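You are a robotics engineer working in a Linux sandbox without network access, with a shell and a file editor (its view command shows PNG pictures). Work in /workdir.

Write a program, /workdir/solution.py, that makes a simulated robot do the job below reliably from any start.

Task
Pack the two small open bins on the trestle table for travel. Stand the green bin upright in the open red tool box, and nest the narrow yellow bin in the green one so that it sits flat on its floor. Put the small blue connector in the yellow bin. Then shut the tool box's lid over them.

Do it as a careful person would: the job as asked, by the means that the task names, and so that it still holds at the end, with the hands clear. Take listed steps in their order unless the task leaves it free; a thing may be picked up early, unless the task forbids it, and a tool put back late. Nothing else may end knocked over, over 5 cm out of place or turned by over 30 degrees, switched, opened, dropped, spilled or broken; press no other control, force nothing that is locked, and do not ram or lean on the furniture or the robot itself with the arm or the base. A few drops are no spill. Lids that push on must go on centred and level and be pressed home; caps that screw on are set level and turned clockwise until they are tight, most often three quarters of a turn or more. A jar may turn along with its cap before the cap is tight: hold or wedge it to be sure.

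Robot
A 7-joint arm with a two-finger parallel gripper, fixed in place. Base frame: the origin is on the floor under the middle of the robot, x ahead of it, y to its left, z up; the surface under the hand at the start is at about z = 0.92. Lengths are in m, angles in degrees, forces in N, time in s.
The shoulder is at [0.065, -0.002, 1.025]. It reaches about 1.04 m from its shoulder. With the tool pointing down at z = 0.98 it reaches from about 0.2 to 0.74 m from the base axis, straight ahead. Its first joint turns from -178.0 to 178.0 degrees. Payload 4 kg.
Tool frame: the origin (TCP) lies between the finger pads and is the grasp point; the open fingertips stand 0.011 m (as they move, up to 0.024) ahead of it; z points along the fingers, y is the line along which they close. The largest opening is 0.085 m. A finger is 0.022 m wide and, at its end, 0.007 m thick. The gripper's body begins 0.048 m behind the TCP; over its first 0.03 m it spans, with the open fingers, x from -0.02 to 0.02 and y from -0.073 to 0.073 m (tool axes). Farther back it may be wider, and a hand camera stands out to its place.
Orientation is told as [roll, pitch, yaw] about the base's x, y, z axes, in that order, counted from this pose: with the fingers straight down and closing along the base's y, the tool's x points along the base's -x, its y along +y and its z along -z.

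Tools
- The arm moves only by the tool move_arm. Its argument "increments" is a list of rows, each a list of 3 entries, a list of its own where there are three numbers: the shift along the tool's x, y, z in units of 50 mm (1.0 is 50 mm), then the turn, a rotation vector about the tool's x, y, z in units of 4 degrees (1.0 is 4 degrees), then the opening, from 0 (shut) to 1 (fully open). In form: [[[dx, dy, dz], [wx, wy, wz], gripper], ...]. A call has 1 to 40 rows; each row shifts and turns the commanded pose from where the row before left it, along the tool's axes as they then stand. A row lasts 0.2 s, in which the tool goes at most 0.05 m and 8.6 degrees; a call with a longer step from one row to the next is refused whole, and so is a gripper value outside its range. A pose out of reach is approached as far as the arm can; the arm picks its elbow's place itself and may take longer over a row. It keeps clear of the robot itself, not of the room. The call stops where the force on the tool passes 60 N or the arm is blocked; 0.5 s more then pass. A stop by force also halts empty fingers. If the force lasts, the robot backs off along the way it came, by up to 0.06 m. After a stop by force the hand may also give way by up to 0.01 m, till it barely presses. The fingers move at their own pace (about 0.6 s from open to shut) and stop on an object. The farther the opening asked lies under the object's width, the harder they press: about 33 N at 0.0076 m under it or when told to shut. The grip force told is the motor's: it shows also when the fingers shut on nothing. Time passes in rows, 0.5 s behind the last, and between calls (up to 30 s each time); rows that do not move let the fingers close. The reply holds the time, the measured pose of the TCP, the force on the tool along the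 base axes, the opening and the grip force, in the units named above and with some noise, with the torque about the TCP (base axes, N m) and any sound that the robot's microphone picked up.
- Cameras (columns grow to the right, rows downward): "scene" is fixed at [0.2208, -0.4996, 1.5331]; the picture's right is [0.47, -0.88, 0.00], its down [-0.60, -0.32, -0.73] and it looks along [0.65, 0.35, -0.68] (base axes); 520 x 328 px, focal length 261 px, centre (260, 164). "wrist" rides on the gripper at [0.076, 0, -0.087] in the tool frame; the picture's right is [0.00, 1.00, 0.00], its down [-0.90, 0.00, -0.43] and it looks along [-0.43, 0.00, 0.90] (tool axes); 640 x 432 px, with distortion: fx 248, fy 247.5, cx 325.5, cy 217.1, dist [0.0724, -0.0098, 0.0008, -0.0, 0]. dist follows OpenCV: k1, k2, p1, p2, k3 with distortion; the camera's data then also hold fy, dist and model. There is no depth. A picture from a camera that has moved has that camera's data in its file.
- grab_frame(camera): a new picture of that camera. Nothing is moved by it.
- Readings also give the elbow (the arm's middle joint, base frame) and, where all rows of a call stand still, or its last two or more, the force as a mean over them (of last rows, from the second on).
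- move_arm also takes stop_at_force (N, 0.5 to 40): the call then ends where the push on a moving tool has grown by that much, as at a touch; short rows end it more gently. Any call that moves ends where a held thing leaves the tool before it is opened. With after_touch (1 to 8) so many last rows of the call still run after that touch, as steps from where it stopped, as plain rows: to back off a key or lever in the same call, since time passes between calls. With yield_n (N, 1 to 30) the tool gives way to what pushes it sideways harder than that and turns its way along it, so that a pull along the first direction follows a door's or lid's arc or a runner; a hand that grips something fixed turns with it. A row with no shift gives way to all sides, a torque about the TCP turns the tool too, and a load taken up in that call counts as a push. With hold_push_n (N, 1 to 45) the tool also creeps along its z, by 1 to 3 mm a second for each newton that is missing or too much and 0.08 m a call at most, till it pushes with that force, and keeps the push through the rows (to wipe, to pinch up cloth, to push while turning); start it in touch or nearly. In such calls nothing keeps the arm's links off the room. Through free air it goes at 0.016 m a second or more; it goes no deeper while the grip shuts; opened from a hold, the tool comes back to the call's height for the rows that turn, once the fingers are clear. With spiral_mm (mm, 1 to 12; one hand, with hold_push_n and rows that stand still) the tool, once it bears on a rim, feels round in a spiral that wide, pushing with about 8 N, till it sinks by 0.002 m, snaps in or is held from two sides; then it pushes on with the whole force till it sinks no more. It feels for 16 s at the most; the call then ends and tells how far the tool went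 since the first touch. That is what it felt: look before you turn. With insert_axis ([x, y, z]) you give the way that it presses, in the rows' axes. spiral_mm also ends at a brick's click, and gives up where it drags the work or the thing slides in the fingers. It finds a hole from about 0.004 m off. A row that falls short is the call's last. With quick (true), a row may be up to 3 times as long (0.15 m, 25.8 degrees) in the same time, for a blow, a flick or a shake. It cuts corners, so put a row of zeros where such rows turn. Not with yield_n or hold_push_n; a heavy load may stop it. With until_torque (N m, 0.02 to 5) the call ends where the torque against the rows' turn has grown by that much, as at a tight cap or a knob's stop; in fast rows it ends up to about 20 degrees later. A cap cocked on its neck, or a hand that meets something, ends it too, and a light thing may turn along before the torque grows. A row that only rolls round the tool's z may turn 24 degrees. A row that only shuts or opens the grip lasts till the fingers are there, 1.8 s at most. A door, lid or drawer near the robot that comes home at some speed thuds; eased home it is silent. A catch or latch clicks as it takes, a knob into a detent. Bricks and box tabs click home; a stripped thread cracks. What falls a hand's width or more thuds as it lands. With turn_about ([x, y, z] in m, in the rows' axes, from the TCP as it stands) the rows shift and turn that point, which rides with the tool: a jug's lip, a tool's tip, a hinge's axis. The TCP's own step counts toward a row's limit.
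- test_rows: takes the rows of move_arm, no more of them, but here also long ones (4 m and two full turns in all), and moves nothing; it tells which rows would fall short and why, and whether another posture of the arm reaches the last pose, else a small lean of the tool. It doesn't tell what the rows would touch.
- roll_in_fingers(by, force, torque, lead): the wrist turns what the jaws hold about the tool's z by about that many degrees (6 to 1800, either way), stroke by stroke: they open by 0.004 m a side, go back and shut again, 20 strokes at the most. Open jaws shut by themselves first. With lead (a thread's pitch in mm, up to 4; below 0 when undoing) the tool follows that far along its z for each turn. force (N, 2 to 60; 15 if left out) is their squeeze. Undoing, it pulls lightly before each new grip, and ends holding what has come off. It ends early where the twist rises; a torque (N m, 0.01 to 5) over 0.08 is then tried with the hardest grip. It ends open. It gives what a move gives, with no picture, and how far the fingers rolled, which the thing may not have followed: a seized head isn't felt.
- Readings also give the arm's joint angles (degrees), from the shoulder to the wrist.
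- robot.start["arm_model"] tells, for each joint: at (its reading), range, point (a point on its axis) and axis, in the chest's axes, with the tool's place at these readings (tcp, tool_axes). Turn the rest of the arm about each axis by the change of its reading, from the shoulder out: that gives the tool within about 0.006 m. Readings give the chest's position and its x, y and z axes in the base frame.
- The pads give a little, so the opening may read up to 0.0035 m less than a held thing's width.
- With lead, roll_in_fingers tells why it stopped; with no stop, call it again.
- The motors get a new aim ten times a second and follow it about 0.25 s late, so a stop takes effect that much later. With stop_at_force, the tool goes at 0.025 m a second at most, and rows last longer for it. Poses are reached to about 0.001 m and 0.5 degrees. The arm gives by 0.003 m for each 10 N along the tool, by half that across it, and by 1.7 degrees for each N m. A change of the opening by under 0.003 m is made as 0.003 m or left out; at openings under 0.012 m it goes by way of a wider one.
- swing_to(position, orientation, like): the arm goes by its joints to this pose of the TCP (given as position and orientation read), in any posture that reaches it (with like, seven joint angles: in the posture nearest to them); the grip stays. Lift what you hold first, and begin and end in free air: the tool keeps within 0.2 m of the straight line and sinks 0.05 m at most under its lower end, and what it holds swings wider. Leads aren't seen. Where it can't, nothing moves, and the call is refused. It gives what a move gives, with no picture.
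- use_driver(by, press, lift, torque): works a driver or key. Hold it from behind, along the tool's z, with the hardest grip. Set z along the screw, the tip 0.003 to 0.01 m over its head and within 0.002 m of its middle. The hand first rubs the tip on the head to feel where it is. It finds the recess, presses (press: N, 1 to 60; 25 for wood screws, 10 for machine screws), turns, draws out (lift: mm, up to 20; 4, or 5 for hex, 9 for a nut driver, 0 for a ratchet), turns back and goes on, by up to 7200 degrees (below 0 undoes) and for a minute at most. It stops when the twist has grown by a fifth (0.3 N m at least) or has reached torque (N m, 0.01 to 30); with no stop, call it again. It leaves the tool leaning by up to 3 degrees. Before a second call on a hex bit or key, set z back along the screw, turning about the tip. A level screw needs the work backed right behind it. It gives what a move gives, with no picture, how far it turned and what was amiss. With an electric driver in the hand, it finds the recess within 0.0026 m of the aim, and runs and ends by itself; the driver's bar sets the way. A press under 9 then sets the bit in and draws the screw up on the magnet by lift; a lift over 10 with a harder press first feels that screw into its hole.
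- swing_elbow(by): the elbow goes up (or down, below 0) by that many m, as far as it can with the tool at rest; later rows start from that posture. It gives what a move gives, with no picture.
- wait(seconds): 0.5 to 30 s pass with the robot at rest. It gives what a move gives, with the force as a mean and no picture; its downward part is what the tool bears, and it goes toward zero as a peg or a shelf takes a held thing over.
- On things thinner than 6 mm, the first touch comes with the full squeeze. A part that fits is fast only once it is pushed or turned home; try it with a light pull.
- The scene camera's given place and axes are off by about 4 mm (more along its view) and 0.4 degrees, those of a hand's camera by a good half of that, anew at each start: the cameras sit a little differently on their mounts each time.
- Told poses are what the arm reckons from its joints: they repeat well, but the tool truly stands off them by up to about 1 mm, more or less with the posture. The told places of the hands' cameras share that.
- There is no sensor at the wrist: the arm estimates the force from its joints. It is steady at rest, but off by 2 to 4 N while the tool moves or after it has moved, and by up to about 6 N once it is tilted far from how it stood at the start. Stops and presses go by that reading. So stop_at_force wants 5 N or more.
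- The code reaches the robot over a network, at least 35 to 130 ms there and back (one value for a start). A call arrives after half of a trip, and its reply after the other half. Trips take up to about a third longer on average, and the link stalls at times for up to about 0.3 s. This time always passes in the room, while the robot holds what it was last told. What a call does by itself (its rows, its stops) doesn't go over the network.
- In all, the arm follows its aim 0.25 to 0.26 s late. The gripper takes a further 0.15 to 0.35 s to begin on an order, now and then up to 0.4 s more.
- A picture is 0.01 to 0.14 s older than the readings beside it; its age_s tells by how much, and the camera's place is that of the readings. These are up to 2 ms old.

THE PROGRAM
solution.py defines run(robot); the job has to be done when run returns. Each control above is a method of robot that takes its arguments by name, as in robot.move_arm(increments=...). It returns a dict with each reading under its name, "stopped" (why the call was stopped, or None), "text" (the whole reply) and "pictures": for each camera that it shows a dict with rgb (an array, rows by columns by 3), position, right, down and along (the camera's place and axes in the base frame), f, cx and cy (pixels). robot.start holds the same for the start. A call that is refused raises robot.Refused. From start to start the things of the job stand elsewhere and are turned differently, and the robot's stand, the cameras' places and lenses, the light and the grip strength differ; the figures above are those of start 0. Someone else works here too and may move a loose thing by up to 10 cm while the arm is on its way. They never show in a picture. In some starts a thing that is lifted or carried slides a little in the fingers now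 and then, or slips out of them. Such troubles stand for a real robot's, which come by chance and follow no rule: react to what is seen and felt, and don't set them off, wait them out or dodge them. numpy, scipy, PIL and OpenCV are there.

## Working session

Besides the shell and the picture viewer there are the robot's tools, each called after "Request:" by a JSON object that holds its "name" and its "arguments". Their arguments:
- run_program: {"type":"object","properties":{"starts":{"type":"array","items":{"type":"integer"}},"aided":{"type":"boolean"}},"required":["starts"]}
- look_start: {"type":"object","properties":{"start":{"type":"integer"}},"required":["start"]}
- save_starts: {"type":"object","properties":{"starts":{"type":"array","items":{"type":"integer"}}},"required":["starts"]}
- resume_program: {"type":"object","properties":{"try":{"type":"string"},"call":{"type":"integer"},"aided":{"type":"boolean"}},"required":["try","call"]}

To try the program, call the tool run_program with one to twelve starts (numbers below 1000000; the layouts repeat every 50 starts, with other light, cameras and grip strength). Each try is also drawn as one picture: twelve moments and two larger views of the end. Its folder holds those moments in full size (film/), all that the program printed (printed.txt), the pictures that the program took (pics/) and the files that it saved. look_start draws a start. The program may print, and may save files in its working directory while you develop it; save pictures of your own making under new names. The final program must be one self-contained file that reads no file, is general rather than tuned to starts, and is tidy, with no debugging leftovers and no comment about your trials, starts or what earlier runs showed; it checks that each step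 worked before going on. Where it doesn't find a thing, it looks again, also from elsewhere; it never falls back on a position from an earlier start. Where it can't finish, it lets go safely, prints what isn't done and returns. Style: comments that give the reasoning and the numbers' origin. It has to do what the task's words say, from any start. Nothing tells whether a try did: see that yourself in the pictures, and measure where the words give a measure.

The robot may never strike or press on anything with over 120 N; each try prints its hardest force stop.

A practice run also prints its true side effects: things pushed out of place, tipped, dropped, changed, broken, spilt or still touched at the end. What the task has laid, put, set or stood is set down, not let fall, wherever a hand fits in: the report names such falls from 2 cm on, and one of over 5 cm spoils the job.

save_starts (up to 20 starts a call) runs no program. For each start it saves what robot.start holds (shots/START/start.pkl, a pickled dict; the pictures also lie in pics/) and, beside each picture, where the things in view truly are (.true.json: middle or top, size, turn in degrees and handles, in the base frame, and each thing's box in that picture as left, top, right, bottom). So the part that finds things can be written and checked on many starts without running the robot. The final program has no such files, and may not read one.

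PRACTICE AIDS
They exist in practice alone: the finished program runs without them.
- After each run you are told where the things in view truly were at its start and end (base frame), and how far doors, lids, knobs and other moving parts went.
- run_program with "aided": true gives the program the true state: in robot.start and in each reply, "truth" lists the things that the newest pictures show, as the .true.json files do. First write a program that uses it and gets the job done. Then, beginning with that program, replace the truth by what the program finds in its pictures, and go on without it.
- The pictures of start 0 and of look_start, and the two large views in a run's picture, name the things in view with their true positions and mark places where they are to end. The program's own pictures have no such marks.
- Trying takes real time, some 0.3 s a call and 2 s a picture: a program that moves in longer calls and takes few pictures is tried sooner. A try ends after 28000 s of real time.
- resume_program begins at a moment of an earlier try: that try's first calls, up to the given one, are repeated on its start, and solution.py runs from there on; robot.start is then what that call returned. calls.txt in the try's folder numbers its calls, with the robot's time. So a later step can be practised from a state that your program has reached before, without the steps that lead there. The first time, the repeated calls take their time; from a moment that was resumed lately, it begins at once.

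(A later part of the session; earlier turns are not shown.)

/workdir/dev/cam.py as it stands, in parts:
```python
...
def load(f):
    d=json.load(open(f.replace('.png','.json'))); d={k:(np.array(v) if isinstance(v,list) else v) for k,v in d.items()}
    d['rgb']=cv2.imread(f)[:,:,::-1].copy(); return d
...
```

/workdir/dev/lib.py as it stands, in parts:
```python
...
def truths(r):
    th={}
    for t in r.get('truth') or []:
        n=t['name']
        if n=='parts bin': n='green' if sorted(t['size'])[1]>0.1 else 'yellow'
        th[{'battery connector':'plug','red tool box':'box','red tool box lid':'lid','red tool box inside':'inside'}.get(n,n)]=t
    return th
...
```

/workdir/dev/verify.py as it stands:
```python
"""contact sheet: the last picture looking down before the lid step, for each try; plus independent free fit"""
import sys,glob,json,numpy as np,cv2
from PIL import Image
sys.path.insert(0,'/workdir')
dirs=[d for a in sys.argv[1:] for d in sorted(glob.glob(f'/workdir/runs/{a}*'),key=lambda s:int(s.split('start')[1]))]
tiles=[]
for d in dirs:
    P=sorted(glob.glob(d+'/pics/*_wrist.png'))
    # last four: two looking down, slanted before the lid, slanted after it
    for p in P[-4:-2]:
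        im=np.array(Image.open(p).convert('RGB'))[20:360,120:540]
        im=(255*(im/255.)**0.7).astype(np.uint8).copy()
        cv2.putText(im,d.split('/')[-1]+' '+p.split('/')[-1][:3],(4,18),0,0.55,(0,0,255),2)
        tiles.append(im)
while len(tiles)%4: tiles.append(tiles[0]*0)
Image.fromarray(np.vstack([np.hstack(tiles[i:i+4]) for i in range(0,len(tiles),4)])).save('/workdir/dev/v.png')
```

```bash
cd /workdir/dev && awk '$1>=11 && $1<=25' ../runs/027_start239/trace.txt | grep -v "red to\|lid\|blue\|yellow" | cut -c1-135 | head -24; python - <<'E'
from lib import *
L=pickle.load(open('/workdir/runs/027_start239/log.pkl','rb'))
for i,(n,k,r) in enumerate(L[:26]):
    t=truths(r)
    if 'green' in t and n in('start','grab_frame'): print(i,t['green']['centre'],t['green']['yaw'])
E
diff solution_final.py ../solution.py
```

```text
11 fit green  0.82 256 [-0.4 -0.4 0.1 0.0 0.0 -0.1] err [-0.5 -0.7 0.3] yaw -0.0 tilt 0.0/0
13 fit green  0.07 22 [0.9 -1.1 -0.0 0.0 0.0 1.0] err [-61.4 29.5 0.3] yaw 0.0 tilt 0.0/0
13 fit green  0.77 255 [-0.2 2.3 0.3 0.0 0.0 1.2] err [-4.3 0.5 -0.2] yaw 0.2 tilt 0.0/0
13 roomiest room/cost/clutter/spin/lean [8.0 0.1 0.9 164.9 0.0] 24.00
15 fit green  0.04 12 [-4.2 -1.8 0.0 0.0 0.0 0.6] err [-33.9 10.7 -0.2] yaw 0.8 tilt 0.0/0
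15 fit green  0.43 200 [-1.4 1.9 0.2 0.0 0.0 -1.6] err [-0.2 -1.1 -0.6] yaw 0.1 tilt 0.0/0
15 fit green  0.44 208 [-1.6 2.8 0.0 0.0 0.0 -2.4] err [-0.3 -0.7 0.0] yaw 0.1 tilt 0.0/0
15 fit green  0.40 185 [1.7 3.0 0.1 0.0 0.0 -2.4] err [1.4 -6.3 0.1] yaw -179.9 tilt 0.0/0
15 fit green  0.47 165 [0.8 -9.3 0.0 0.0 0.0 -5.8] err [-6.8 23.5 0.0] yaw -179.8 tilt 0.0/0
15 fit green  0.25 87 [-1.2 -0.5 0.2 0.0 0.0 -5.1] err [-3.8 14.3 0.2] yaw 0.9 tilt 0.0/0
15 SETBACK the green bin is not where it was a moment before
25 fit green  0.81 809 [-1.6 -0.2 -0.1 0.0 0.0 -0.3] err [-0.3 -0.2 -0.1] yaw 0.2 tilt 0.0/0
25 fit green  0.48 470 [1.6 0.1 0.0 0.0 0.0 -0.3] err [-0.4 -0.1 0.0] yaw -179.8 tilt 0.0/0
25 fit green  0.37 352 [1.3 6.4 0.0 0.0 0.0 -0.2] err [-1.7 4.6 0.0] yaw -179.7 tilt 0.0/0
25 fit green  0.62 618 [-1.4 -10.5 -0.0 0.0 0.0 -0.2] err [-0.7 0.7 -0.0] yaw 0.3 tilt 0.0/0
25 roomiest room/cost/clutter/spin/lean [8.0 0.1 6.0 168.7 0.0] 24.00
0 [0.36, 0.158, 0.96] 14.0
3 [0.36, 0.158, 0.96] 14.0
5 [0.36, 0.158, 0.96] 14.0
7 [0.36, 0.158, 0.96] 14.0
9 [0.36, 0.158, 0.96] 14.0
11 [0.36, 0.158, 0.96] 14.0
13 [0.422, 0.127, 0.96] 15.0
15 [0.448, 0.114, 0.96] 15.0
19 [0.448, 0.114, 0.96] 15.0
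21 [0.448, 0.114, 0.96] 15.0
23 [0.448, 0.114, 0.96] 15.0
25 [0.448, 0.114, 0.96] 15.0
284c284
<     label[(redness > 0) & (blueness < -0.55)] = YELLOW
---
>     label[(redness > -0.1) & (blueness < -0.55)] = YELLOW    # in glare its red and green both clip
754a755
>         self.eye = None         # and the camera's, at the last picture
780c781,784
<         if self.held:
---
>         view = self.view_of(self.robot.grab_frame(camera="wrist")["pictures"]["wrist"])
>         before, self.eye = self.eye, inv(self.arm.aim) @ view.told
>         if self.held:   # it rides with the camera, wherever the arm has settled about its aim
>             self.hold = self.eye @ inv(before) @ self.hold
782c786
<         return self.view_of(self.robot.grab_frame(camera="wrist")["pictures"]["wrist"])
---
>         return view
1148,1149c1152,1154
<         picture, so that the camera's and the arm's errors drop out between them."""
<         for _ in range(4):
---
>         picture, so that the camera's and the arm's errors drop out between them. The
>         arm settles only to about 1 mm, so a fine tolerance may take several goes."""
>         for _ in range(2 * TRIES):
```

Request:
{"name": "run_program", "arguments": {"starts": [42,43,44,45,46,47,48,49,503,617,728,909]}}

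```text
start 42: the program ran to its end; ended at 200 s after 98 calls; force stops 0; side effects: none; picture: runs/028_start42/film.png
truly, at the start (base frame, m): parts bin middle [0.383, 0.084, 0.96], turned -4.0 degrees; red tool box inside top [0.68, -0.05, 0.927], turned -90.0 degrees; parts bin middle [0.349, -0.136, 0.947], turned -169.0 degrees; battery connector middle [0.423, -0.245, 0.932], turned -141.0 degrees; red tool box lid middle [0.828, -0.05, 1.105], turned to 100.0 degrees (shut 0.0, open 100.0); red tool box latch middle [0.57, -0.185, 0.994], turned to 80.0 degrees (shut 0.0, open 80.0); battery lead middle [0.321, -0.319, 0.93], turned -90.0 degrees; red tool box middle [0.67, -0.05, 0.964], turned -90.0 degrees; hexacopter fifth motor middle [0.629, 0.202, 1.039], turned to 0.0 degrees (shut 0.0, open 360.0); satellite antenna middle [0.44, -0.35, 0.949], turned -90.0 degrees; hexacopter fourth motor middle [0.274, 0.311, 1.044], turned to 0.0 degrees (shut 0.0, open 360.0); far right folding arm middle [0.606, 0.263, 1.195], turned to -0.0 degrees (shut 0.0, open 72.0); right folding arm middle [0.331, 0.355, 1.193], turned to -0.0 degrees (shut 0.0, open 70.0)
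truly, at the end (base frame, m): red tool box lid middle [0.678, -0.05, 1.036], turned to -0.0 degrees (shut 0.0, open 100.0); red tool box latch middle [0.57, -0.185, 0.994], turned to 80.0 degrees (shut 0.0, open 80.0); satellite antenna middle [0.44, -0.35, 0.949], turned -90.0 degrees; battery lead middle [0.321, -0.319, 0.93], turned -90.0 degrees; red tool box middle [0.67, -0.05, 0.964], turned -90.0 degrees; hexacopter fifth motor middle [0.629, 0.202, 1.039], turned to 0.0 degrees (shut 0.0, open 360.0); far right folding arm middle [0.606, 0.263, 1.195], turned to -0.0 degrees (shut 0.0, open 72.0); hexacopter fourth motor middle [0.274, 0.311, 1.044], turned to 0.0 degrees (shut 0.0, open 360.0)
truly, parts that move: red tool box lid turns from 0 (shut) to 100 (open) degrees: 100 at the start, -0 to 100 on the way, -0 at the end; red tool box latch turns from 0 (shut) to 80 (open) degrees: 80 at the start, 80 to 80 on the way, 80 at the end; hexacopter fifth motor turns from 0 (shut) to 360 (open) degrees: 0 at the start, 0 to 0 on the way, 0 at the end; hexacopter fourth motor turns from 0 (shut) to 360 (open) degrees: 0 at the start, 0 to 0 on the way, 0 at the end; far right folding arm turns from 0 (shut) to 72 (open) degrees: -0 at the start, -0 to -0 on the way, -0 at the end; right folding arm turns from 0 (shut) to 70 (open) degrees: -0 at the start, -0 to -0 on the way, -0 at the end; far left folding arm turns from 0 (shut) to 64 (open) degrees: -0 at the start, -0 to -0 on the way, -0 at the end; hexacopter sixth motor turns from 0 (shut) to 360 (open) degrees: 0 at the start, 0 to 0 on the way, 0 at the end
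Done.

start 43: the program ran to its end; ended at 205 s after 97 calls; force stops 0; side effects: none; picture: runs/028_start43/film.png
truly, at the start (base frame, m): parts bin middle [0.41, 0.079, 0.96], turned -12.0 degrees; red tool box inside top [0.73, -0.05, 0.927], turned -90.0 degrees; parts bin middle [0.428, -0.184, 0.947], turned 17.0 degrees; battery connector middle [0.563, -0.141, 0.932], turned -156.0 degrees; red tool box lid middle [0.878, -0.05, 1.105], turned to 100.0 degrees (shut 0.0, open 100.0); red tool box latch middle [0.62, -0.185, 0.994], turned to 80.0 degrees (shut 0.0, open 80.0); hexacopter fourth motor middle [0.324, 0.311, 1.044], turned to 0.0 degrees (shut 0.0, open 360.0); battery lead middle [0.371, -0.319, 0.93], turned -90.0 degrees; satellite antenna middle [0.49, -0.35, 0.949], turned -90.0 degrees; right folding arm middle [0.381, 0.355, 1.193], turned to -0.0 degrees (shut 0.0, open 70.0); hexacopter fifth motor middle [0.679, 0.202, 1.039], turned to 0.0 degrees (shut 0.0, open 360.0); red tool box middle [0.72, -0.05, 0.964], turned -90.0 degrees; far right folding arm middle [0.656, 0.263, 1.195], turned to -0.0 degrees (shut 0.0, open 72.0)
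truly, at the end (base frame, m): red tool box lid middle [0.728, -0.05, 1.036], turned to -0.0 degrees (shut 0.0, open 100.0); red tool box latch middle [0.62, -0.185, 0.994], turned to 80.0 degrees (shut 0.0, open 80.0); satellite antenna middle [0.49, -0.35, 0.949], turned -90.0 degrees; battery lead middle [0.371, -0.319, 0.93], turned -90.0 degrees; red tool box middle [0.72, -0.05, 0.964], turned -90.0 degrees; hexacopter fifth motor middle [0.679, 0.202, 1.039], turned to 0.0 degrees (shut 0.0, open 360.0); far right folding arm middle [0.656, 0.263, 1.195], turned to -0.0 degrees (shut 0.0, open 72.0); hexacopter fourth motor middle [0.324, 0.311, 1.044], turned to 0.0 degrees (shut 0.0, open 360.0); right folding arm middle [0.381, 0.355, 1.193], turned to -0.0 degrees (shut 0.0, open 70.0)
truly, parts that move: red tool box lid turns from 0 (shut) to 100 (open) degrees: 100 at the start, -0 to 100 on the way, -0 at the end; red tool box latch turns from 0 (shut) to 80 (open) degrees: 80 at the start, 80 to 80 on the way, 80 at the end; hexacopter fourth motor turns from 0 (shut) to 360 (open) degrees: 0 at the start, 0 to 0 on the way, 0 at the end; right folding arm turns from 0 (shut) to 70 (open) degrees: -0 at the start, -0 to -0 on the way, -0 at the end; hexacopter fifth motor turns from 0 (shut) to 360 (open) degrees: 0 at the start, 0 to 0 on the way, 0 at the end; far right folding arm turns from 0 (shut) to 72 (open) degrees: -0 at the start, -0 to -0 on the way, -0 at the end; far left folding arm turns from 0 (shut) to 64 (open) degrees: -0 at the start, -0 to -0 on the way, -0 at the end; hexacopter sixth motor turns from 0 (shut) to 360 (open) degrees: 0 at the start, 0 to 0 on the way, 0 at the end
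Done.

start 44: the program ran to its end; ended at 192 s after 97 calls; force stops 0; side effects: none; picture: runs/028_start44/film.png
truly, at the start (base frame, m): parts bin middle [0.465, 0.042, 0.96], turned -91.0 degrees; red tool box inside top [0.68, -0.1, 0.927], turned -90.0 degrees; parts bin middle [0.353, -0.191, 0.947], turned 41.0 degrees; battery connector middle [0.464, -0.159, 0.932], turned 115.0 degrees; red tool box lid middle [0.828, -0.1, 1.105], turned to 100.0 degrees (shut 0.0, open 100.0); red tool box latch middle [0.57, -0.235, 0.994], turned to 80.0 degrees (shut 0.0, open 80.0); hexacopter fifth motor middle [0.629, 0.152, 1.039], turned to 0.0 degrees (shut 0.0, open 360.0); red tool box middle [0.67, -0.1, 0.964], turned -90.0 degrees; far right folding arm middle [0.606, 0.213, 1.195], turned to -0.0 degrees (shut 0.0, open 72.0); battery lead middle [0.321, -0.369, 0.93], turned -90.0 degrees; satellite antenna middle [0.44, -0.4, 0.949], turned -90.0 degrees
truly, at the end (base frame, m): red tool box lid middle [0.678, -0.1, 1.036], turned to -0.0 degrees (shut 0.0, open 100.0); red tool box latch middle [0.57, -0.235, 0.994], turned to 80.0 degrees (shut 0.0, open 80.0); satellite antenna middle [0.44, -0.4, 0.949], turned -90.0 degrees; battery lead middle [0.321, -0.369, 0.93], turned -90.0 degrees; red tool box middle [0.67, -0.1, 0.964], turned -90.0 degrees; hexacopter fifth motor middle [0.629, 0.152, 1.039], turned to 0.0 degrees (shut 0.0, open 360.0); far right folding arm middle [0.606, 0.213, 1.195], turned to -0.0 degrees (shut 0.0, open 72.0)
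truly, parts that move: red tool box lid turns from 0 (shut) to 100 (open) degrees: 100 at the start, -0 to 100 on the way, -0 at the end; red tool box latch turns from 0 (shut) to 80 (open) degrees: 80 at the start, 80 to 80 on the way, 80 at the end; hexacopter fifth motor turns from 0 (shut) to 360 (open) degrees: 0 at the start, 0 to 0 on the way, 0 at the end; far right folding arm turns from 0 (shut) to 72 (open) degrees: -0 at the start, -0 to -0 on the way, -0 at the end; hexacopter fourth motor turns from 0 (shut) to 360 (open) degrees: 0 at the start, 0 to 0 on the way, 0 at the end; far left folding arm turns from 0 (shut) to 64 (open) degrees: -0 at the start, -0 to -0 on the way, -0 at the end; hexacopter sixth motor turns from 0 (shut) to 360 (open) degrees: 0 at the start, 0 to 0 on the way, 0 at the end
Done.

start 45: the program ran to its end; ended at 276 s after 125 calls; force stops 0; side effects: none; picture: runs/028_start45/film.png
truly, at the start (base frame, m): parts bin middle [0.423, 0.084, 0.96], turned 38.0 degrees; red tool box inside top [0.68, -0.05, 0.927], turned -90.0 degrees; parts bin middle [0.386, -0.168, 0.947], turned -46.0 degrees; battery connector middle [0.496, -0.091, 0.932], turned -48.0 degrees; red tool box lid middle [0.828, -0.05, 1.105], turned to 100.0 degrees (shut 0.0, open 100.0); red tool box latch middle [0.57, -0.185, 0.994], turned to 80.0 degrees (shut 0.0, open 80.0); red tool box middle [0.67, -0.05, 0.964], turned -90.0 degrees; hexacopter fifth motor middle [0.629, 0.202, 1.039], turned to 0.0 degrees (shut 0.0, open 360.0); battery lead middle [0.321, -0.319, 0.93], turned -90.0 degrees; hexacopter fourth motor middle [0.274, 0.311, 1.044], turned to 0.0 degrees (shut 0.0, open 360.0); satellite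 antenna middle [0.44, -0.35, 0.949], turned -90.0 degrees; far right folding arm middle [0.606, 0.263, 1.195], turned to -0.0 degrees (shut 0.0, open 72.0); right folding arm middle [0.331, 0.355, 1.193], turned to -0.0 degrees (shut 0.0, open 70.0)
truly, at the end (base frame, m): red tool box lid middle [0.678, -0.05, 1.036], turned to -0.0 degrees (shut 0.0, open 100.0); red tool box latch middle [0.57, -0.185, 0.994], turned to 80.0 degrees (shut 0.0, open 80.0); satellite antenna middle [0.44, -0.35, 0.949], turned -90.0 degrees; battery lead middle [0.321, -0.319, 0.93], turned -90.0 degrees; red tool box middle [0.67, -0.05, 0.964], turned -90.0 degrees; hexacopter fifth motor middle [0.629, 0.202, 1.039], turned to 0.0 degrees (shut 0.0, open 360.0); far right folding arm middle [0.606, 0.263, 1.195], turned to -0.0 degrees (shut 0.0, open 72.0); hexacopter fourth motor middle [0.274, 0.311, 1.044], turned to 0.0 degrees (shut 0.0, open 360.0)
truly, parts that move: red tool box lid turns from 0 (shut) to 100 (open) degrees: 100 at the start, -0 to 100 on the way, -0 at the end; red tool box latch turns from 0 (shut) to 80 (open) degrees: 80 at the start, 80 to 80 on the way, 80 at the end; hexacopter fifth motor turns from 0 (shut) to 360 (open) degrees: 0 at the start, 0 to 0 on the way, 0 at the end; hexacopter fourth motor turns from 0 (shut) to 360 (open) degrees: 0 at the start, 0 to 0 on the way, 0 at the end; far right folding arm turns from 0 (shut) to 72 (open) degrees: -0 at the start, -0 to -0 on the way, -0 at the end; right folding arm turns from 0 (shut) to 70 (open) degrees: -0 at the start, -0 to -0 on the way, -0 at the end; far left folding arm turns from 0 (shut) to 64 (open) degrees: -0 at the start, -0 to -0 on the way, -0 at the end; hexacopter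 sixth motor turns from 0 (shut) to 360 (open) degrees: 0 at the start, 0 to 0 on the way, 0 at the end
Trying again: the held thing left the tool.
Done.

start 46: the program ran to its end; ended at 180 s after 90 calls; force stops 0; side effects: none; picture: runs/028_start46/film.png
truly, at the start (base frame, m): parts bin middle [0.421, -0.012, 0.96], turned 77.0 degrees; red tool box inside top [0.68, -0.05, 0.927], turned -90.0 degrees; parts bin middle [0.33, -0.216, 0.947], turned 174.0 degrees; battery connector middle [0.572, -0.272, 0.932], turned 175.0 degrees; red tool box lid middle [0.828, -0.05, 1.105], turned to 100.0 degrees (shut 0.0, open 100.0); red tool box latch middle [0.57, -0.185, 0.994], turned to 80.0 degrees (shut 0.0, open 80.0); red tool box middle [0.67, -0.05, 0.964], turned -90.0 degrees; satellite antenna middle [0.44, -0.35, 0.949], turned -90.0 degrees; hexacopter fifth motor middle [0.629, 0.202, 1.039], turned to 0.0 degrees (shut 0.0, open 360.0); battery lead middle [0.321, -0.319, 0.93], turned -90.0 degrees; far right folding arm middle [0.606, 0.263, 1.195], turned to -0.0 degrees (shut 0.0, open 72.0)
truly, at the end (base frame, m): red tool box lid middle [0.678, -0.05, 1.036], turned to -0.0 degrees (shut 0.0, open 100.0); red tool box latch middle [0.57, -0.185, 0.994], turned to 80.0 degrees (shut 0.0, open 80.0); satellite antenna middle [0.44, -0.35, 0.949], turned -90.0 degrees; battery lead middle [0.321, -0.319, 0.93], turned -90.0 degrees; red tool box middle [0.67, -0.05, 0.964], turned -90.0 degrees; hexacopter fifth motor middle [0.629, 0.202, 1.039], turned to 0.0 degrees (shut 0.0, open 360.0); far right folding arm middle [0.606, 0.263, 1.195], turned to -0.0 degrees (shut 0.0, open 72.0); hexacopter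 fourth motor middle [0.274, 0.311, 1.044], turned to 0.0 degrees (shut 0.0, open 360.0); right folding arm middle [0.331, 0.355, 1.193], turned to -0.0 degrees (shut 0.0, open 70.0)
truly, parts that move: red tool box lid turns from 0 (shut) to 100 (open) degrees: 100 at the start, -0 to 100 on the way, -0 at the end; red tool box latch turns from 0 (shut) to 80 (open) degrees: 80 at the start, 80 to 80 on the way, 80 at the end; hexacopter fifth motor turns from 0 (shut) to 360 (open) degrees: 0 at the start, 0 to 0 on the way, 0 at the end; far right folding arm turns from 0 (shut) to 72 (open) degrees: -0 at the start, -0 to -0 on the way, -0 at the end; hexacopter fourth motor turns from 0 (shut) to 360 (open) degrees: 0 at the start, 0 to 0 on the way, 0 at the end; right folding arm turns from 0 (shut) to 70 (open) degrees: -0 at the start, -0 to -0 on the way, -0 at the end; flat blue case latch turns from 0 (shut) to 80 (open) degrees: -0 at the start, -0 to -0 on the way, -0 at the end; far left folding arm turns from 0 (shut) to 64 (open) degrees: -0 at the start, -0 to -0 on the way, -0 at the end
Done.

start 47: the program ran to its end; ended at 184 s after 90 calls; force stops 0; side effects: none; picture: runs/028_start47/film.png
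truly, at the start (base frame, m): parts bin middle [0.368, 0.048, 0.96], turned -17.0 degrees; red tool box inside top [0.68, -0.1, 0.927], turned -90.0 degrees; parts bin middle [0.37, -0.236, 0.947], turned 167.0 degrees; battery connector middle [0.506, -0.35, 0.932], turned -163.0 degrees; red tool box lid middle [0.828, -0.1, 1.105], turned to 100.0 degrees (shut 0.0, open 100.0); red tool box latch middle [0.57, -0.235, 0.994], turned to 80.0 degrees (shut 0.0, open 80.0); red tool box middle [0.67, -0.1, 0.964], turned -90.0 degrees; hexacopter fifth motor middle [0.629, 0.152, 1.039], turned to 0.0 degrees (shut 0.0, open 360.0); far right folding arm middle [0.606, 0.213, 1.195], turned to -0.0 degrees (shut 0.0, open 72.0); satellite antenna middle [0.44, -0.4, 0.949], turned -90.0 degrees; battery lead middle [0.321, -0.369, 0.93], turned -90.0 degrees; hexacopter fourth motor middle [0.274, 0.261, 1.044], turned to 0.0 degrees (shut 0.0, open 360.0); right folding arm middle [0.331, 0.305, 1.193], turned to -0.0 degrees (shut 0.0, open 70.0)
truly, at the end (base frame, m): red tool box lid middle [0.678, -0.1, 1.036], turned to -0.0 degrees (shut 0.0, open 100.0); red tool box latch middle [0.57, -0.235, 0.994], turned to 80.0 degrees (shut 0.0, open 80.0); satellite antenna middle [0.44, -0.4, 0.949], turned -90.0 degrees; battery lead middle [0.321, -0.369, 0.93], turned -90.0 degrees; red tool box middle [0.67, -0.1, 0.964], turned -90.0 degrees; hexacopter fifth motor middle [0.629, 0.152, 1.039], turned to 0.0 degrees (shut 0.0, open 360.0); far right folding arm middle [0.606, 0.213, 1.195], turned to -0.0 degrees (shut 0.0, open 72.0); hexacopter fourth motor middle [0.274, 0.261, 1.044], turned to 0.0 degrees (shut 0.0, open 360.0)
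truly, parts that move: red tool box lid turns from 0 (shut) to 100 (open) degrees: 100 at the start, -0 to 100 on the way, -0 at the end; red tool box latch turns from 0 (shut) to 80 (open) degrees: 80 at the start, 80 to 80 on the way, 80 at the end; hexacopter fifth motor turns from 0 (shut) to 360 (open) degrees: 0 at the start, 0 to 0 on the way, 0 at the end; far right folding arm turns from 0 (shut) to 72 (open) degrees: -0 at the start, -0 to -0 on the way, -0 at the end; hexacopter fourth motor turns from 0 (shut) to 360 (open) degrees: 0 at the start, 0 to 0 on the way, 0 at the end; right folding arm turns from 0 (shut) to 70 (open) degrees: -0 at the start, -0 to -0 on the way, -0 at the end; hexacopter sixth motor turns from 0 (shut) to 360 (open) degrees: 0 at the start, 0 to 0 on the way, 0 at the end
Done.

start 48: the program ran to its end; ended at 209 s after 97 calls; force stops 0; side effects: none; picture: runs/028_start48/film.png
truly, at the start (base frame, m): parts bin middle [0.359, 0.073, 0.96], turned -90.0 degrees; red tool box inside top [0.68, -0.05, 0.927], turned -90.0 degrees; parts bin middle [0.373, -0.091, 0.947], turned -168.0 degrees; battery connector middle [0.453, -0.208, 0.932], turned 10.0 degrees; red tool box lid middle [0.828, -0.05, 1.105], turned to 100.0 degrees (shut 0.0, open 100.0); red tool box latch middle [0.57, -0.185, 0.994], turned to 80.0 degrees (shut 0.0, open 80.0); red tool box middle [0.67, -0.05, 0.964], turned -90.0 degrees; hexacopter fifth motor middle [0.629, 0.202, 1.039], turned to 0.0 degrees (shut 0.0, open 360.0); battery lead middle [0.321, -0.319, 0.93], turned -90.0 degrees; satellite antenna middle [0.44, -0.35, 0.949], turned -90.0 degrees; far right folding arm middle [0.606, 0.263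, 1.195], turned to -0.0 degrees (shut 0.0, open 72.0); right folding arm middle [0.331, 0.355, 1.193], turned to -0.0 degrees (shut 0.0, open 70.0)
truly, at the end (base frame, m): red tool box lid middle [0.678, -0.05, 1.036], turned to -0.0 degrees (shut 0.0, open 100.0); red tool box latch middle [0.57, -0.185, 0.994], turned to 80.0 degrees (shut 0.0, open 80.0); satellite antenna middle [0.44, -0.35, 0.949], turned -90.0 degrees; battery lead middle [0.321, -0.319, 0.93], turned -90.0 degrees; red tool box middle [0.67, -0.05, 0.964], turned -90.0 degrees; hexacopter fifth motor middle [0.629, 0.202, 1.039], turned to 0.0 degrees (shut 0.0, open 360.0); far right folding arm middle [0.606, 0.263, 1.195], turned to -0.0 degrees (shut 0.0, open 72.0); hexacopter fourth motor middle [0.274, 0.311, 1.044], turned to 0.0 degrees (shut 0.0, open 360.0)
truly, parts that move: red tool box lid turns from 0 (shut) to 100 (open) degrees: 100 at the start, -0 to 100 on the way, -0 at the end; red tool box latch turns from 0 (shut) to 80 (open) degrees: 80 at the start, 80 to 80 on the way, 80 at the end; hexacopter fifth motor turns from 0 (shut) to 360 (open) degrees: 0 at the start, 0 to 0 on the way, 0 at the end; far right folding arm turns from 0 (shut) to 72 (open) degrees: -0 at the start, -0 to -0 on the way, -0 at the end; right folding arm turns from 0 (shut) to 70 (open) degrees: -0 at the start, -0 to -0 on the way, -0 at the end; hexacopter fourth motor turns from 0 (shut) to 360 (open) degrees: 0 at the start, 0 to 0 on the way, 0 at the end; flat blue case latch turns from 0 (shut) to 80 (open) degrees: -0 at the start, -0 to -0 on the way, -0 at the end; far left folding arm turns from 0 (shut) to 64 (open) degrees: -0 at the start, -0 to -0 on the way, -0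 at the end
Done.

start 49: the program ran to its end; ended at 253 s after 121 calls; force stops 0; side effects: none; picture: runs/028_start49/film.png
truly, at the start (base frame, m): parts bin middle [0.391, -0.06, 0.96], turned -82.0 degrees; red tool box inside top [0.73, -0.1, 0.927], turned -90.0 degrees; parts bin middle [0.4, -0.242, 0.947], turned 6.0 degrees; battery connector middle [0.723, -0.324, 0.932], turned -90.0 degrees; red tool box lid middle [0.878, -0.1, 1.105], turned to 100.0 degrees (shut 0.0, open 100.0); red tool box latch middle [0.62, -0.235, 0.994], turned to 80.0 degrees (shut 0.0, open 80.0); red tool box middle [0.72, -0.1, 0.964], turned -90.0 degrees; hexacopter fifth motor middle [0.679, 0.152, 1.039], turned to 0.0 degrees (shut 0.0, open 360.0); satellite antenna middle [0.49, -0.4, 0.949], turned -90.0 degrees; battery lead middle [0.371, -0.369, 0.93], turned -90.0 degrees; far right folding arm middle [0.656, 0.213, 1.195], turned to -0.0 degrees (shut 0.0, open 72.0); hexacopter fourth motor middle [0.324, 0.261, 1.044], turned to 0.0 degrees (shut 0.0, open 360.0); right folding arm middle [0.381, 0.305, 1.193], turned to -0.0 degrees (shut 0.0, open 70.0)
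truly, at the end (base frame, m): red tool box lid middle [0.728, -0.1, 1.036], turned to -0.0 degrees (shut 0.0, open 100.0); red tool box latch middle [0.62, -0.235, 0.994], turned to 80.0 degrees (shut 0.0, open 80.0); satellite antenna middle [0.49, -0.4, 0.949], turned -90.0 degrees; battery lead middle [0.371, -0.369, 0.93], turned -90.0 degrees; red tool box middle [0.72, -0.1, 0.964], turned -90.0 degrees; hexacopter fifth motor middle [0.679, 0.152, 1.039], turned to 0.0 degrees (shut 0.0, open 360.0); far right folding arm middle [0.656, 0.213, 1.195], turned to -0.0 degrees (shut 0.0, open 72.0); hexacopter fourth motor middle [0.324, 0.261, 1.044], turned to 0.0 degrees (shut 0.0, open 360.0)
truly, parts that move: red tool box lid turns from 0 (shut) to 100 (open) degrees: 100 at the start, -0 to 100 on the way, -0 at the end; red tool box latch turns from 0 (shut) to 80 (open) degrees: 80 at the start, 80 to 80 on the way, 80 at the end; hexacopter fifth motor turns from 0 (shut) to 360 (open) degrees: 0 at the start, 0 to 0 on the way, 0 at the end; far right folding arm turns from 0 (shut) to 72 (open) degrees: -0 at the start, -0 to -0 on the way, -0 at the end; hexacopter fourth motor turns from 0 (shut) to 360 (open) degrees: 0 at the start, 0 to 0 on the way, 0 at the end; right folding arm turns from 0 (shut) to 70 (open) degrees: -0 at the start, -0 to -0 on the way, -0 at the end; flat blue case latch turns from 0 (shut) to 80 (open) degrees: -0 at the start, -0 to -0 on the way, -0 at the end; far left folding arm turns from 0 (shut) to 64 (open) degrees: -0 at the start, -0 to -0 on the way, -0 at the end
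Trying again: the held thing left the tool.
Done.

start 503: the program ran to its end; ended at 215 s after 99 calls; force stops 0; side effects: none; picture: runs/028_start503/film.png
truly, at the start (base frame, m): parts bin middle [0.368, 0.149, 0.96], turned 87.0 degrees; red tool box inside top [0.68, 0.0, 0.927], turned -90.0 degrees; parts bin middle [0.308, -0.103, 0.947], turned -99.0 degrees; battery connector middle [0.493, 0.063, 0.932], turned 3.0 degrees; red tool box lid middle [0.828, 0.0, 1.105], turned to 100.0 degrees (shut 0.0, open 100.0); red tool box latch middle [0.57, -0.135, 0.994], turned to 80.0 degrees (shut 0.0, open 80.0); battery lead middle [0.321, -0.269, 0.93], turned -90.0 degrees; red tool box middle [0.67, 0.0, 0.964], turned -90.0 degrees; hexacopter fifth motor middle [0.629, 0.252, 1.039], turned to 0.0 degrees (shut 0.0, open 360.0); satellite antenna middle [0.44, -0.3, 0.949], turned -90.0 degrees; far right folding arm middle [0.606, 0.313, 1.195], turned to -0.0 degrees (shut 0.0, open 72.0); right folding arm middle [0.331, 0.405, 1.193], turned to -0.0 degrees (shut 0.0, open 70.0)
truly, at the end (base frame, m): red tool box lid middle [0.678, 0.0, 1.036], turned to -0.0 degrees (shut 0.0, open 100.0); red tool box latch middle [0.57, -0.135, 0.994], turned to 80.0 degrees (shut 0.0, open 80.0); satellite antenna middle [0.44, -0.3, 0.949], turned -90.0 degrees; battery lead middle [0.321, -0.269, 0.93], turned -90.0 degrees; red tool box middle [0.67, 0.0, 0.964], turned -90.0 degrees; hexacopter fifth motor middle [0.629, 0.252, 1.039], turned to 0.0 degrees (shut 0.0, open 360.0); far right folding arm middle [0.606, 0.313, 1.195], turned to -0.0 degrees (shut 0.0, open 72.0); hexacopter fourth motor middle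 [0.274, 0.361, 1.044], turned to 0.0 degrees (shut 0.0, open 360.0)
truly, parts that move: red tool box lid turns from 0 (shut) to 100 (open) degrees: 100 at the start, -0 to 100 on the way, -0 at the end; red tool box latch turns from 0 (shut) to 80 (open) degrees: 80 at the start, 80 to 80 on the way, 80 at the end; hexacopter fifth motor turns from 0 (shut) to 360 (open) degrees: 0 at the start, 0 to 0 on the way, 0 at the end; far right folding arm turns from 0 (shut) to 72 (open) degrees: -0 at the start, -0 to -0 on the way, -0 at the end; right folding arm turns from 0 (shut) to 70 (open) degrees: -0 at the start, -0 to -0 on the way, -0 at the end; hexacopter fourth motor turns from 0 (shut) to 360 (open) degrees: 0 at the start, 0 to 0 on the way, 0 at the end; far left folding arm turns from 0 (shut) to 64 (open) degrees: -0 at the start, -0 to -0 on the way, -0 at the end; hexacopter sixth motor turns from 0 (shut) to 360 (open) degrees: 0 at the start, 0 to 0 on the way, 0 at the end
Done.

start 617: the program ran to its end; ended at 187 s after 90 calls; force stops 0; side effects: none; picture: runs/028_start617/film.png
truly, at the start (base frame, m): parts bin middle [0.42, 0.046, 0.96], turned -24.0 degrees; red tool box inside top [0.68, -0.05, 0.927], turned -90.0 degrees; parts bin middle [0.351, -0.153, 0.947], turned -167.0 degrees; battery connector middle [0.487, -0.228, 0.932], turned -179.0 degrees; red tool box lid middle [0.828, -0.05, 1.105], turned to 100.0 degrees (shut 0.0, open 100.0); red tool box latch middle [0.57, -0.185, 0.994], turned to 80.0 degrees (shut 0.0, open 80.0); battery lead middle [0.321, -0.319, 0.93], turned -90.0 degrees; red tool box middle [0.67, -0.05, 0.964], turned -90.0 degrees; satellite antenna middle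 [0.44, -0.35, 0.949], turned -90.0 degrees; hexacopter fifth motor middle [0.629, 0.202, 1.039], turned to 0.0 degrees (shut 0.0, open 360.0); hexacopter fourth motor middle [0.274, 0.311, 1.044], turned to 0.0 degrees (shut 0.0, open 360.0); right folding arm middle [0.331, 0.355, 1.193], turned to -0.0 degrees (shut 0.0, open 70.0)
truly, at the end (base frame, m): red tool box lid middle [0.678, -0.05, 1.036], turned to -0.0 degrees (shut 0.0, open 100.0); red tool box latch middle [0.57, -0.185, 0.994], turned to 80.0 degrees (shut 0.0, open 80.0); satellite antenna middle [0.44, -0.35, 0.949], turned -90.0 degrees; battery lead middle [0.321, -0.319, 0.93], turned -90.0 degrees; red tool box middle [0.67, -0.05, 0.964], turned -90.0 degrees; hexacopter fifth motor middle [0.629, 0.202, 1.039], turned to 0.0 degrees (shut 0.0, open 360.0); far right folding arm middle [0.606, 0.263, 1.195], turned to -0.0 degrees (shut 0.0, open 72.0); hexacopter fourth motor middle [0.274, 0.311, 1.044], turned to 0.0 degrees (shut 0.0, open 360.0)
truly, parts that move: red tool box lid turns from 0 (shut) to 100 (open) degrees: 100 at the start, -0 to 100 on the way, -0 at the end; red tool box latch turns from 0 (shut) to 80 (open) degrees: 80 at the start, 80 to 80 on the way, 80 at the end; hexacopter fifth motor turns from 0 (shut) to 360 (open) degrees: 0 at the start, 0 to 0 on the way, 0 at the end; hexacopter fourth motor turns from 0 (shut) to 360 (open) degrees: 0 at the start, 0 to 0 on the way, 0 at the end; right folding arm turns from 0 (shut) to 70 (open) degrees: -0 at the start, -0 to -0 on the way, -0 at the end; far right folding arm turns from 0 (shut) to 72 (open) degrees: -0 at the start, -0 to -0 on the way, -0 at the end; flat blue case latch turns from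 0 (shut) to 80 (open) degrees: -0 at the start, -0 to -0 on the way, -0 at the end; far left folding arm turns from 0 (shut) to 64 (open) degrees: -0 at the start, -0 to -0 on the way, -0 at the end
Done.

start 728: the program ran to its end; ended at 195 s after 100 calls; force stops 0; side effects: none; picture: runs/028_start728/film.png
truly, at the start (base frame, m): parts bin middle [0.425, 0.066, 0.96], turned 97.0 degrees; red tool box inside top [0.68, -0.05, 0.927], turned -90.0 degrees; parts bin middle [0.361, -0.158, 0.947], turned 55.0 degrees; battery connector middle [0.535, -0.331, 0.932], turned -141.0 degrees; red tool box lid middle [0.828, -0.05, 1.105], turned to 100.0 degrees (shut 0.0, open 100.0); red tool box latch middle [0.57, -0.185, 0.994], turned to 80.0 degrees (shut 0.0, open 80.0); battery lead middle [0.321, -0.319, 0.93], turned -90.0 degrees; red tool box middle [0.67, -0.05, 0.964], turned -90.0 degrees; satellite antenna middle [0.44, -0.35, 0.949], turned -90.0 degrees; hexacopter fifth motor middle [0.629, 0.202, 1.039], turned to 0.0 degrees (shut 0.0, open 360.0)
truly, at the end (base frame, m): red tool box lid middle [0.678, -0.05, 1.036], turned to -0.0 degrees (shut 0.0, open 100.0); red tool box latch middle [0.57, -0.185, 0.994], turned to 80.0 degrees (shut 0.0, open 80.0); satellite antenna middle [0.44, -0.35, 0.949], turned -90.0 degrees; battery lead middle [0.321, -0.319, 0.93], turned -90.0 degrees; red tool box middle [0.67, -0.05, 0.964], turned -90.0 degrees; hexacopter fifth motor middle [0.629, 0.202, 1.039], turned to 0.0 degrees (shut 0.0, open 360.0); far right folding arm middle [0.606, 0.263, 1.195], turned to -0.0 degrees (shut 0.0, open 72.0)
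truly, parts that move: red tool box lid turns from 0 (shut) to 100 (open) degrees: 100 at the start, -0 to 100 on the way, -0 at the end; red tool box latch turns from 0 (shut) to 80 (open) degrees: 80 at the start, 80 to 80 on the way, 80 at the end; hexacopter fifth motor turns from 0 (shut) to 360 (open) degrees: 0 at the start, 0 to 0 on the way, 0 at the end; far right folding arm turns from 0 (shut) to 72 (open) degrees: -0 at the start, -0 to -0 on the way, -0 at the end; hexacopter fourth motor turns from 0 (shut) to 360 (open) degrees: 0 at the start, 0 to 0 on the way, 0 at the end; right folding arm turns from 0 (shut) to 70 (open) degrees: -0 at the start, -0 to -0 on the way, -0 at the end; hexacopter sixth motor turns from 0 (shut) to 360 (open) degrees: 0 at the start, 0 to 0 on the way, 0 at the end; far left folding arm turns from 0 (shut) to 64 (open) degrees: -0 at the start, -0 to -0 on the way, -0 at the end
Done.

start 909: the program ran to its end; ended at 196 s after 98 calls; force stops 0; side effects: none; picture: runs/028_start909/film.png
truly, at the start (base frame, m): parts bin middle [0.428, -0.019, 0.96], turned 2.0 degrees; red tool box inside top [0.68, -0.1, 0.927], turned -90.0 degrees; parts bin middle [0.424, -0.148, 0.947], turned 179.0 degrees; battery connector middle [0.565, -0.35, 0.932], turned 116.0 degrees; red tool box lid middle [0.828, -0.1, 1.105], turned to 100.0 degrees (shut 0.0, open 100.0); red tool box latch middle [0.57, -0.235, 0.994], turned to 80.0 degrees (shut 0.0, open 80.0); red tool box middle [0.67, -0.1, 0.964], turned -90.0 degrees; hexacopter fifth motor middle [0.629, 0.152, 1.039], turned to 0.0 degrees (shut 0.0, open 360.0); far right folding arm middle [0.606, 0.213, 1.195], turned to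 -0.0 degrees (shut 0.0, open 72.0); satellite antenna middle [0.44, -0.4, 0.949], turned -90.0 degrees; battery lead middle [0.321, -0.369, 0.93], turned -90.0 degrees; hexacopter fourth motor middle [0.274, 0.261, 1.044], turned to 0.0 degrees (shut 0.0, open 360.0); right folding arm middle [0.331, 0.305, 1.193], turned to -0.0 degrees (shut 0.0, open 70.0)
truly, at the end (base frame, m): red tool box lid middle [0.678, -0.1, 1.036], turned to -0.0 degrees (shut 0.0, open 100.0); red tool box latch middle [0.57, -0.235, 0.994], turned to 80.0 degrees (shut 0.0, open 80.0); satellite antenna middle [0.44, -0.4, 0.949], turned -90.0 degrees; red tool box middle [0.67, -0.1, 0.964], turned -90.0 degrees; hexacopter fifth motor middle [0.629, 0.152, 1.039], turned to 0.0 degrees (shut 0.0, open 360.0); far right folding arm middle [0.606, 0.213, 1.195], turned to -0.0 degrees (shut 0.0, open 72.0)
truly, parts that move: red tool box lid turns from 0 (shut) to 100 (open) degrees: 100 at the start, -0 to 100 on the way, -0 at the end; red tool box latch turns from 0 (shut) to 80 (open) degrees: 80 at the start, 80 to 80 on the way, 80 at the end; hexacopter fifth motor turns from 0 (shut) to 360 (open) degrees: 0 at the start, 0 to 0 on the way, 0 at the end; far right folding arm turns from 0 (shut) to 72 (open) degrees: -0 at the start, -0 to -0 on the way, -0 at the end; hexacopter fourth motor turns from 0 (shut) to 360 (open) degrees: 0 at the start, 0 to 0 on the way, 0 at the end; right folding arm turns from 0 (shut) to 70 (open) degrees: -0 at the start, -0 to -0 on the way, -0 at the end; flat blue case latch turns from 0 (shut) to 80 (open) degrees: -0 at the start, -0 to -0 on the way, -0 at the end; far left folding arm turns from 0 (shut) to 64 (open) degrees: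 -0 at the start, -0 to -0 on the way, -0 at the end
Done.
```

```bash
cd /workdir/dev && python verify.py 028 && python - <<'E'
from PIL import Image
import numpy as np
a=np.array(Image.open('v.png'))
t=[a[r*340:(r+1)*340,c*420:(c+1)*420] for r in range(6) for c in (1,3)]
Image.fromarray(np.vstack([np.hstack(t[i:i+4]) for i in (0,4,8)])).resize((1400,850)).save('v.png')
f=[np.array(Image.open(f'../runs/028_start{s}/film.png').convert('RGB'))[:600] for s in (45,49)]
Image.fromarray(np.vstack(f)).save('v2.png')
E
python measure.py 028; rm -rf ../__pycache__; md5sum ../solution.py ../runs/028_start42/solution.py
```

```text
028_start42 green foot z 0.9231 tilt 0.2 | yellow foot over green floor 0.7 mm, tilt to green 1.0 | share 0.87 0.79
028_start43 green foot z 0.9244 tilt 0.1 | yellow foot over green floor 0.9 mm, tilt to green 1.0 | share 0.85 0.86
028_start44 green foot z 0.9230 tilt 0.6 | yellow foot over green floor 1.1 mm, tilt to green 1.5 | share 0.88 0.85
028_start45 green foot z 0.9221 tilt 0.7 | yellow foot over green floor 0.6 mm, tilt to green 1.5 | share 0.91 0.85
028_start46 green foot z 0.9263 tilt 0.6 | yellow foot over green floor 0.5 mm, tilt to green 0.7 | share 0.85 0.81
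028_start47 green foot z 0.9262 tilt 0.4 | yellow foot over green floor 0.5 mm, tilt to green 1.8 | share 0.82 0.91
028_start48 green foot z 0.9198 tilt 0.6 | yellow foot over green floor 0.6 mm, tilt to green 1.6 | share 0.86 0.87
028_start49 green foot z 0.9257 tilt 0.3 | yellow foot over green floor 0.9 mm, tilt to green 1.1 | share 0.83 0.96
028_start503 green foot z 0.9264 tilt 0.3 | yellow foot over green floor 0.6 mm, tilt to green 1.2 | share 0.83 0.83
028_start617 green foot z 0.9254 tilt 0.1 | yellow foot over green floor 0.5 mm, tilt to green 0.6 | share 0.86 0.83
028_start728 green foot z 0.9268 tilt 0.4 | yellow foot over green floor 0.6 mm, tilt to green 1.7 | share 0.87 0.91
028_start909 green foot z 0.9218 tilt 0.2 | yellow foot over green floor 0.7 mm, tilt to green 0.5 | share 0.82 0.79
f2b72397f0327e7d8cc91b15efa5d989  ../solution.py
f2b72397f0327e7d8cc91b15efa5d989  ../runs/028_start42/solution.py
```

View /workdir/dev/v.png

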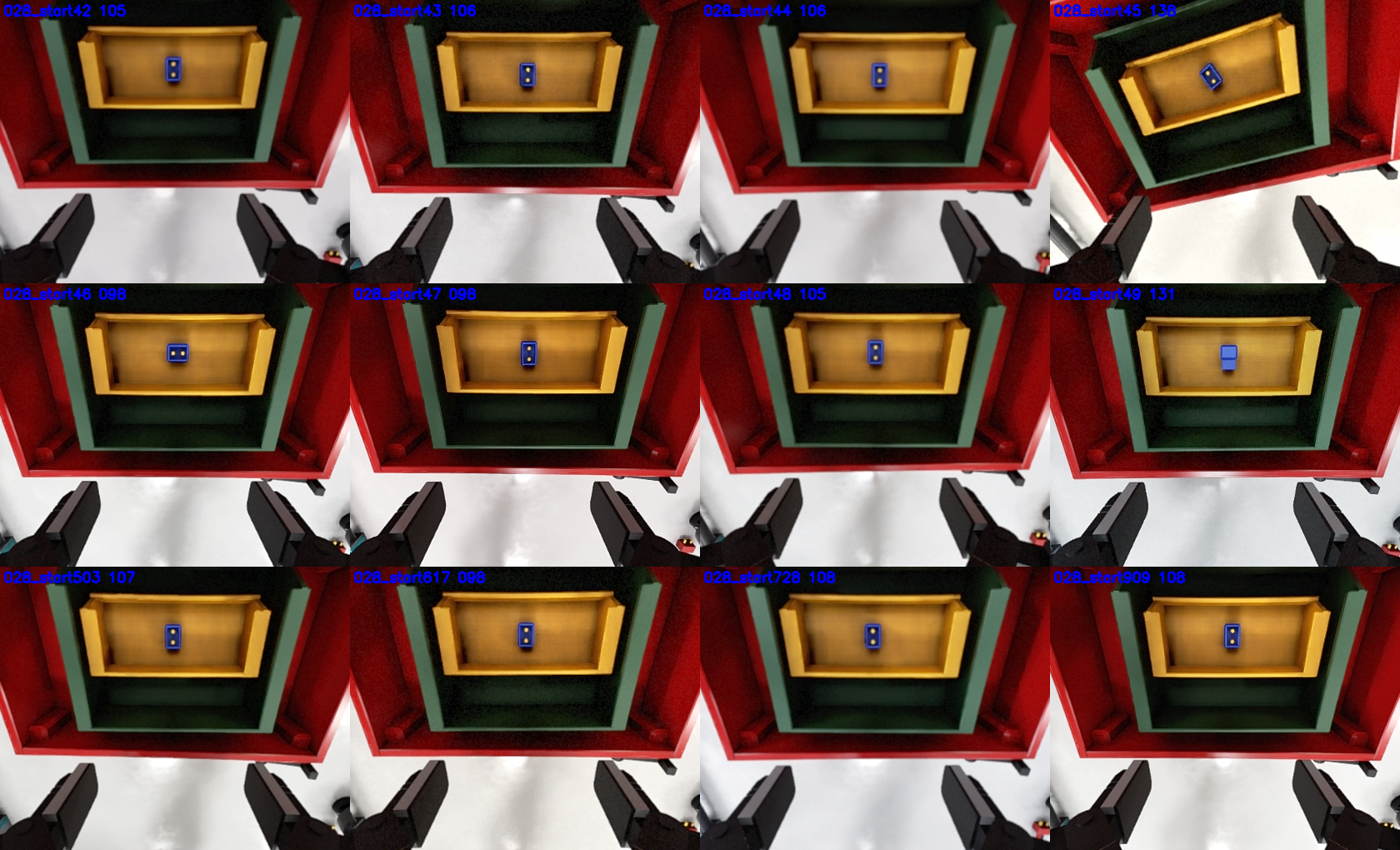

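View /workdir/dev/v2.png

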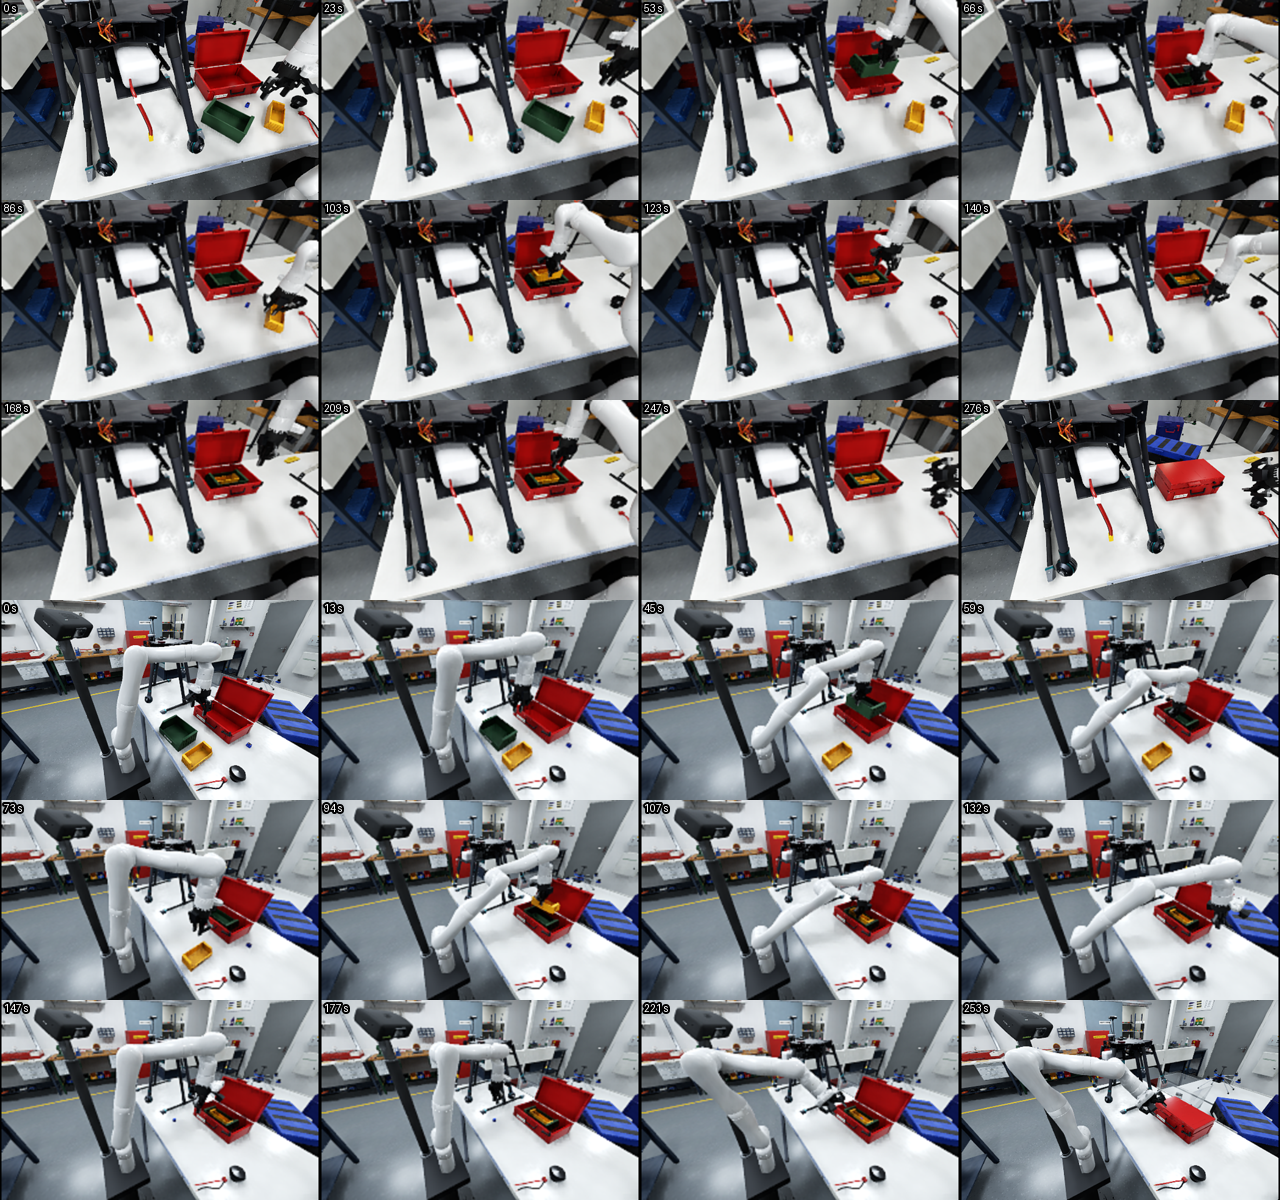

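```bash
cd /workdir && python - <<'E'
import glob,numpy as np,cv2
from PIL import Image
d='runs/028_start45'
calls=[l.split() for l in open(d+'/calls.txt') if 'grab_frame' in l]
P=sorted(glob.glob(d+'/pics/*_wrist.png'))[1:]
T=[]
for c,p in zip(calls,P):
    if 185<=float(c[1])<=232:
        im=cv2.resize(np.array(Image.open(p).convert('RGB')),(420,284)); cv2.putText(im,f'call {c[0]} {c[1]}s',(4,18),0,0.55,(0,0,255),2); T.append(im)
T=T[-3:]
Image.fromarray(np.hstack(T)).save('dev/v.png')
E
grep -n "trace\|truth\|DEV\|open(\|pickle" solution.py; tail -12 solution.py
```

```text
                upset = True


def run(robot):
    job = Job(robot)
    for stage in (job.pack, job.let_go):
        try:
            stage()
        except (Setback, robot.Refused) as setback:
            print(f"Giving up: {setback}.")
    missing = [name for name, _, _ in job.to_do()]
    print("Not done: " + "; ".join(missing) + "." if missing else "Done.")
```

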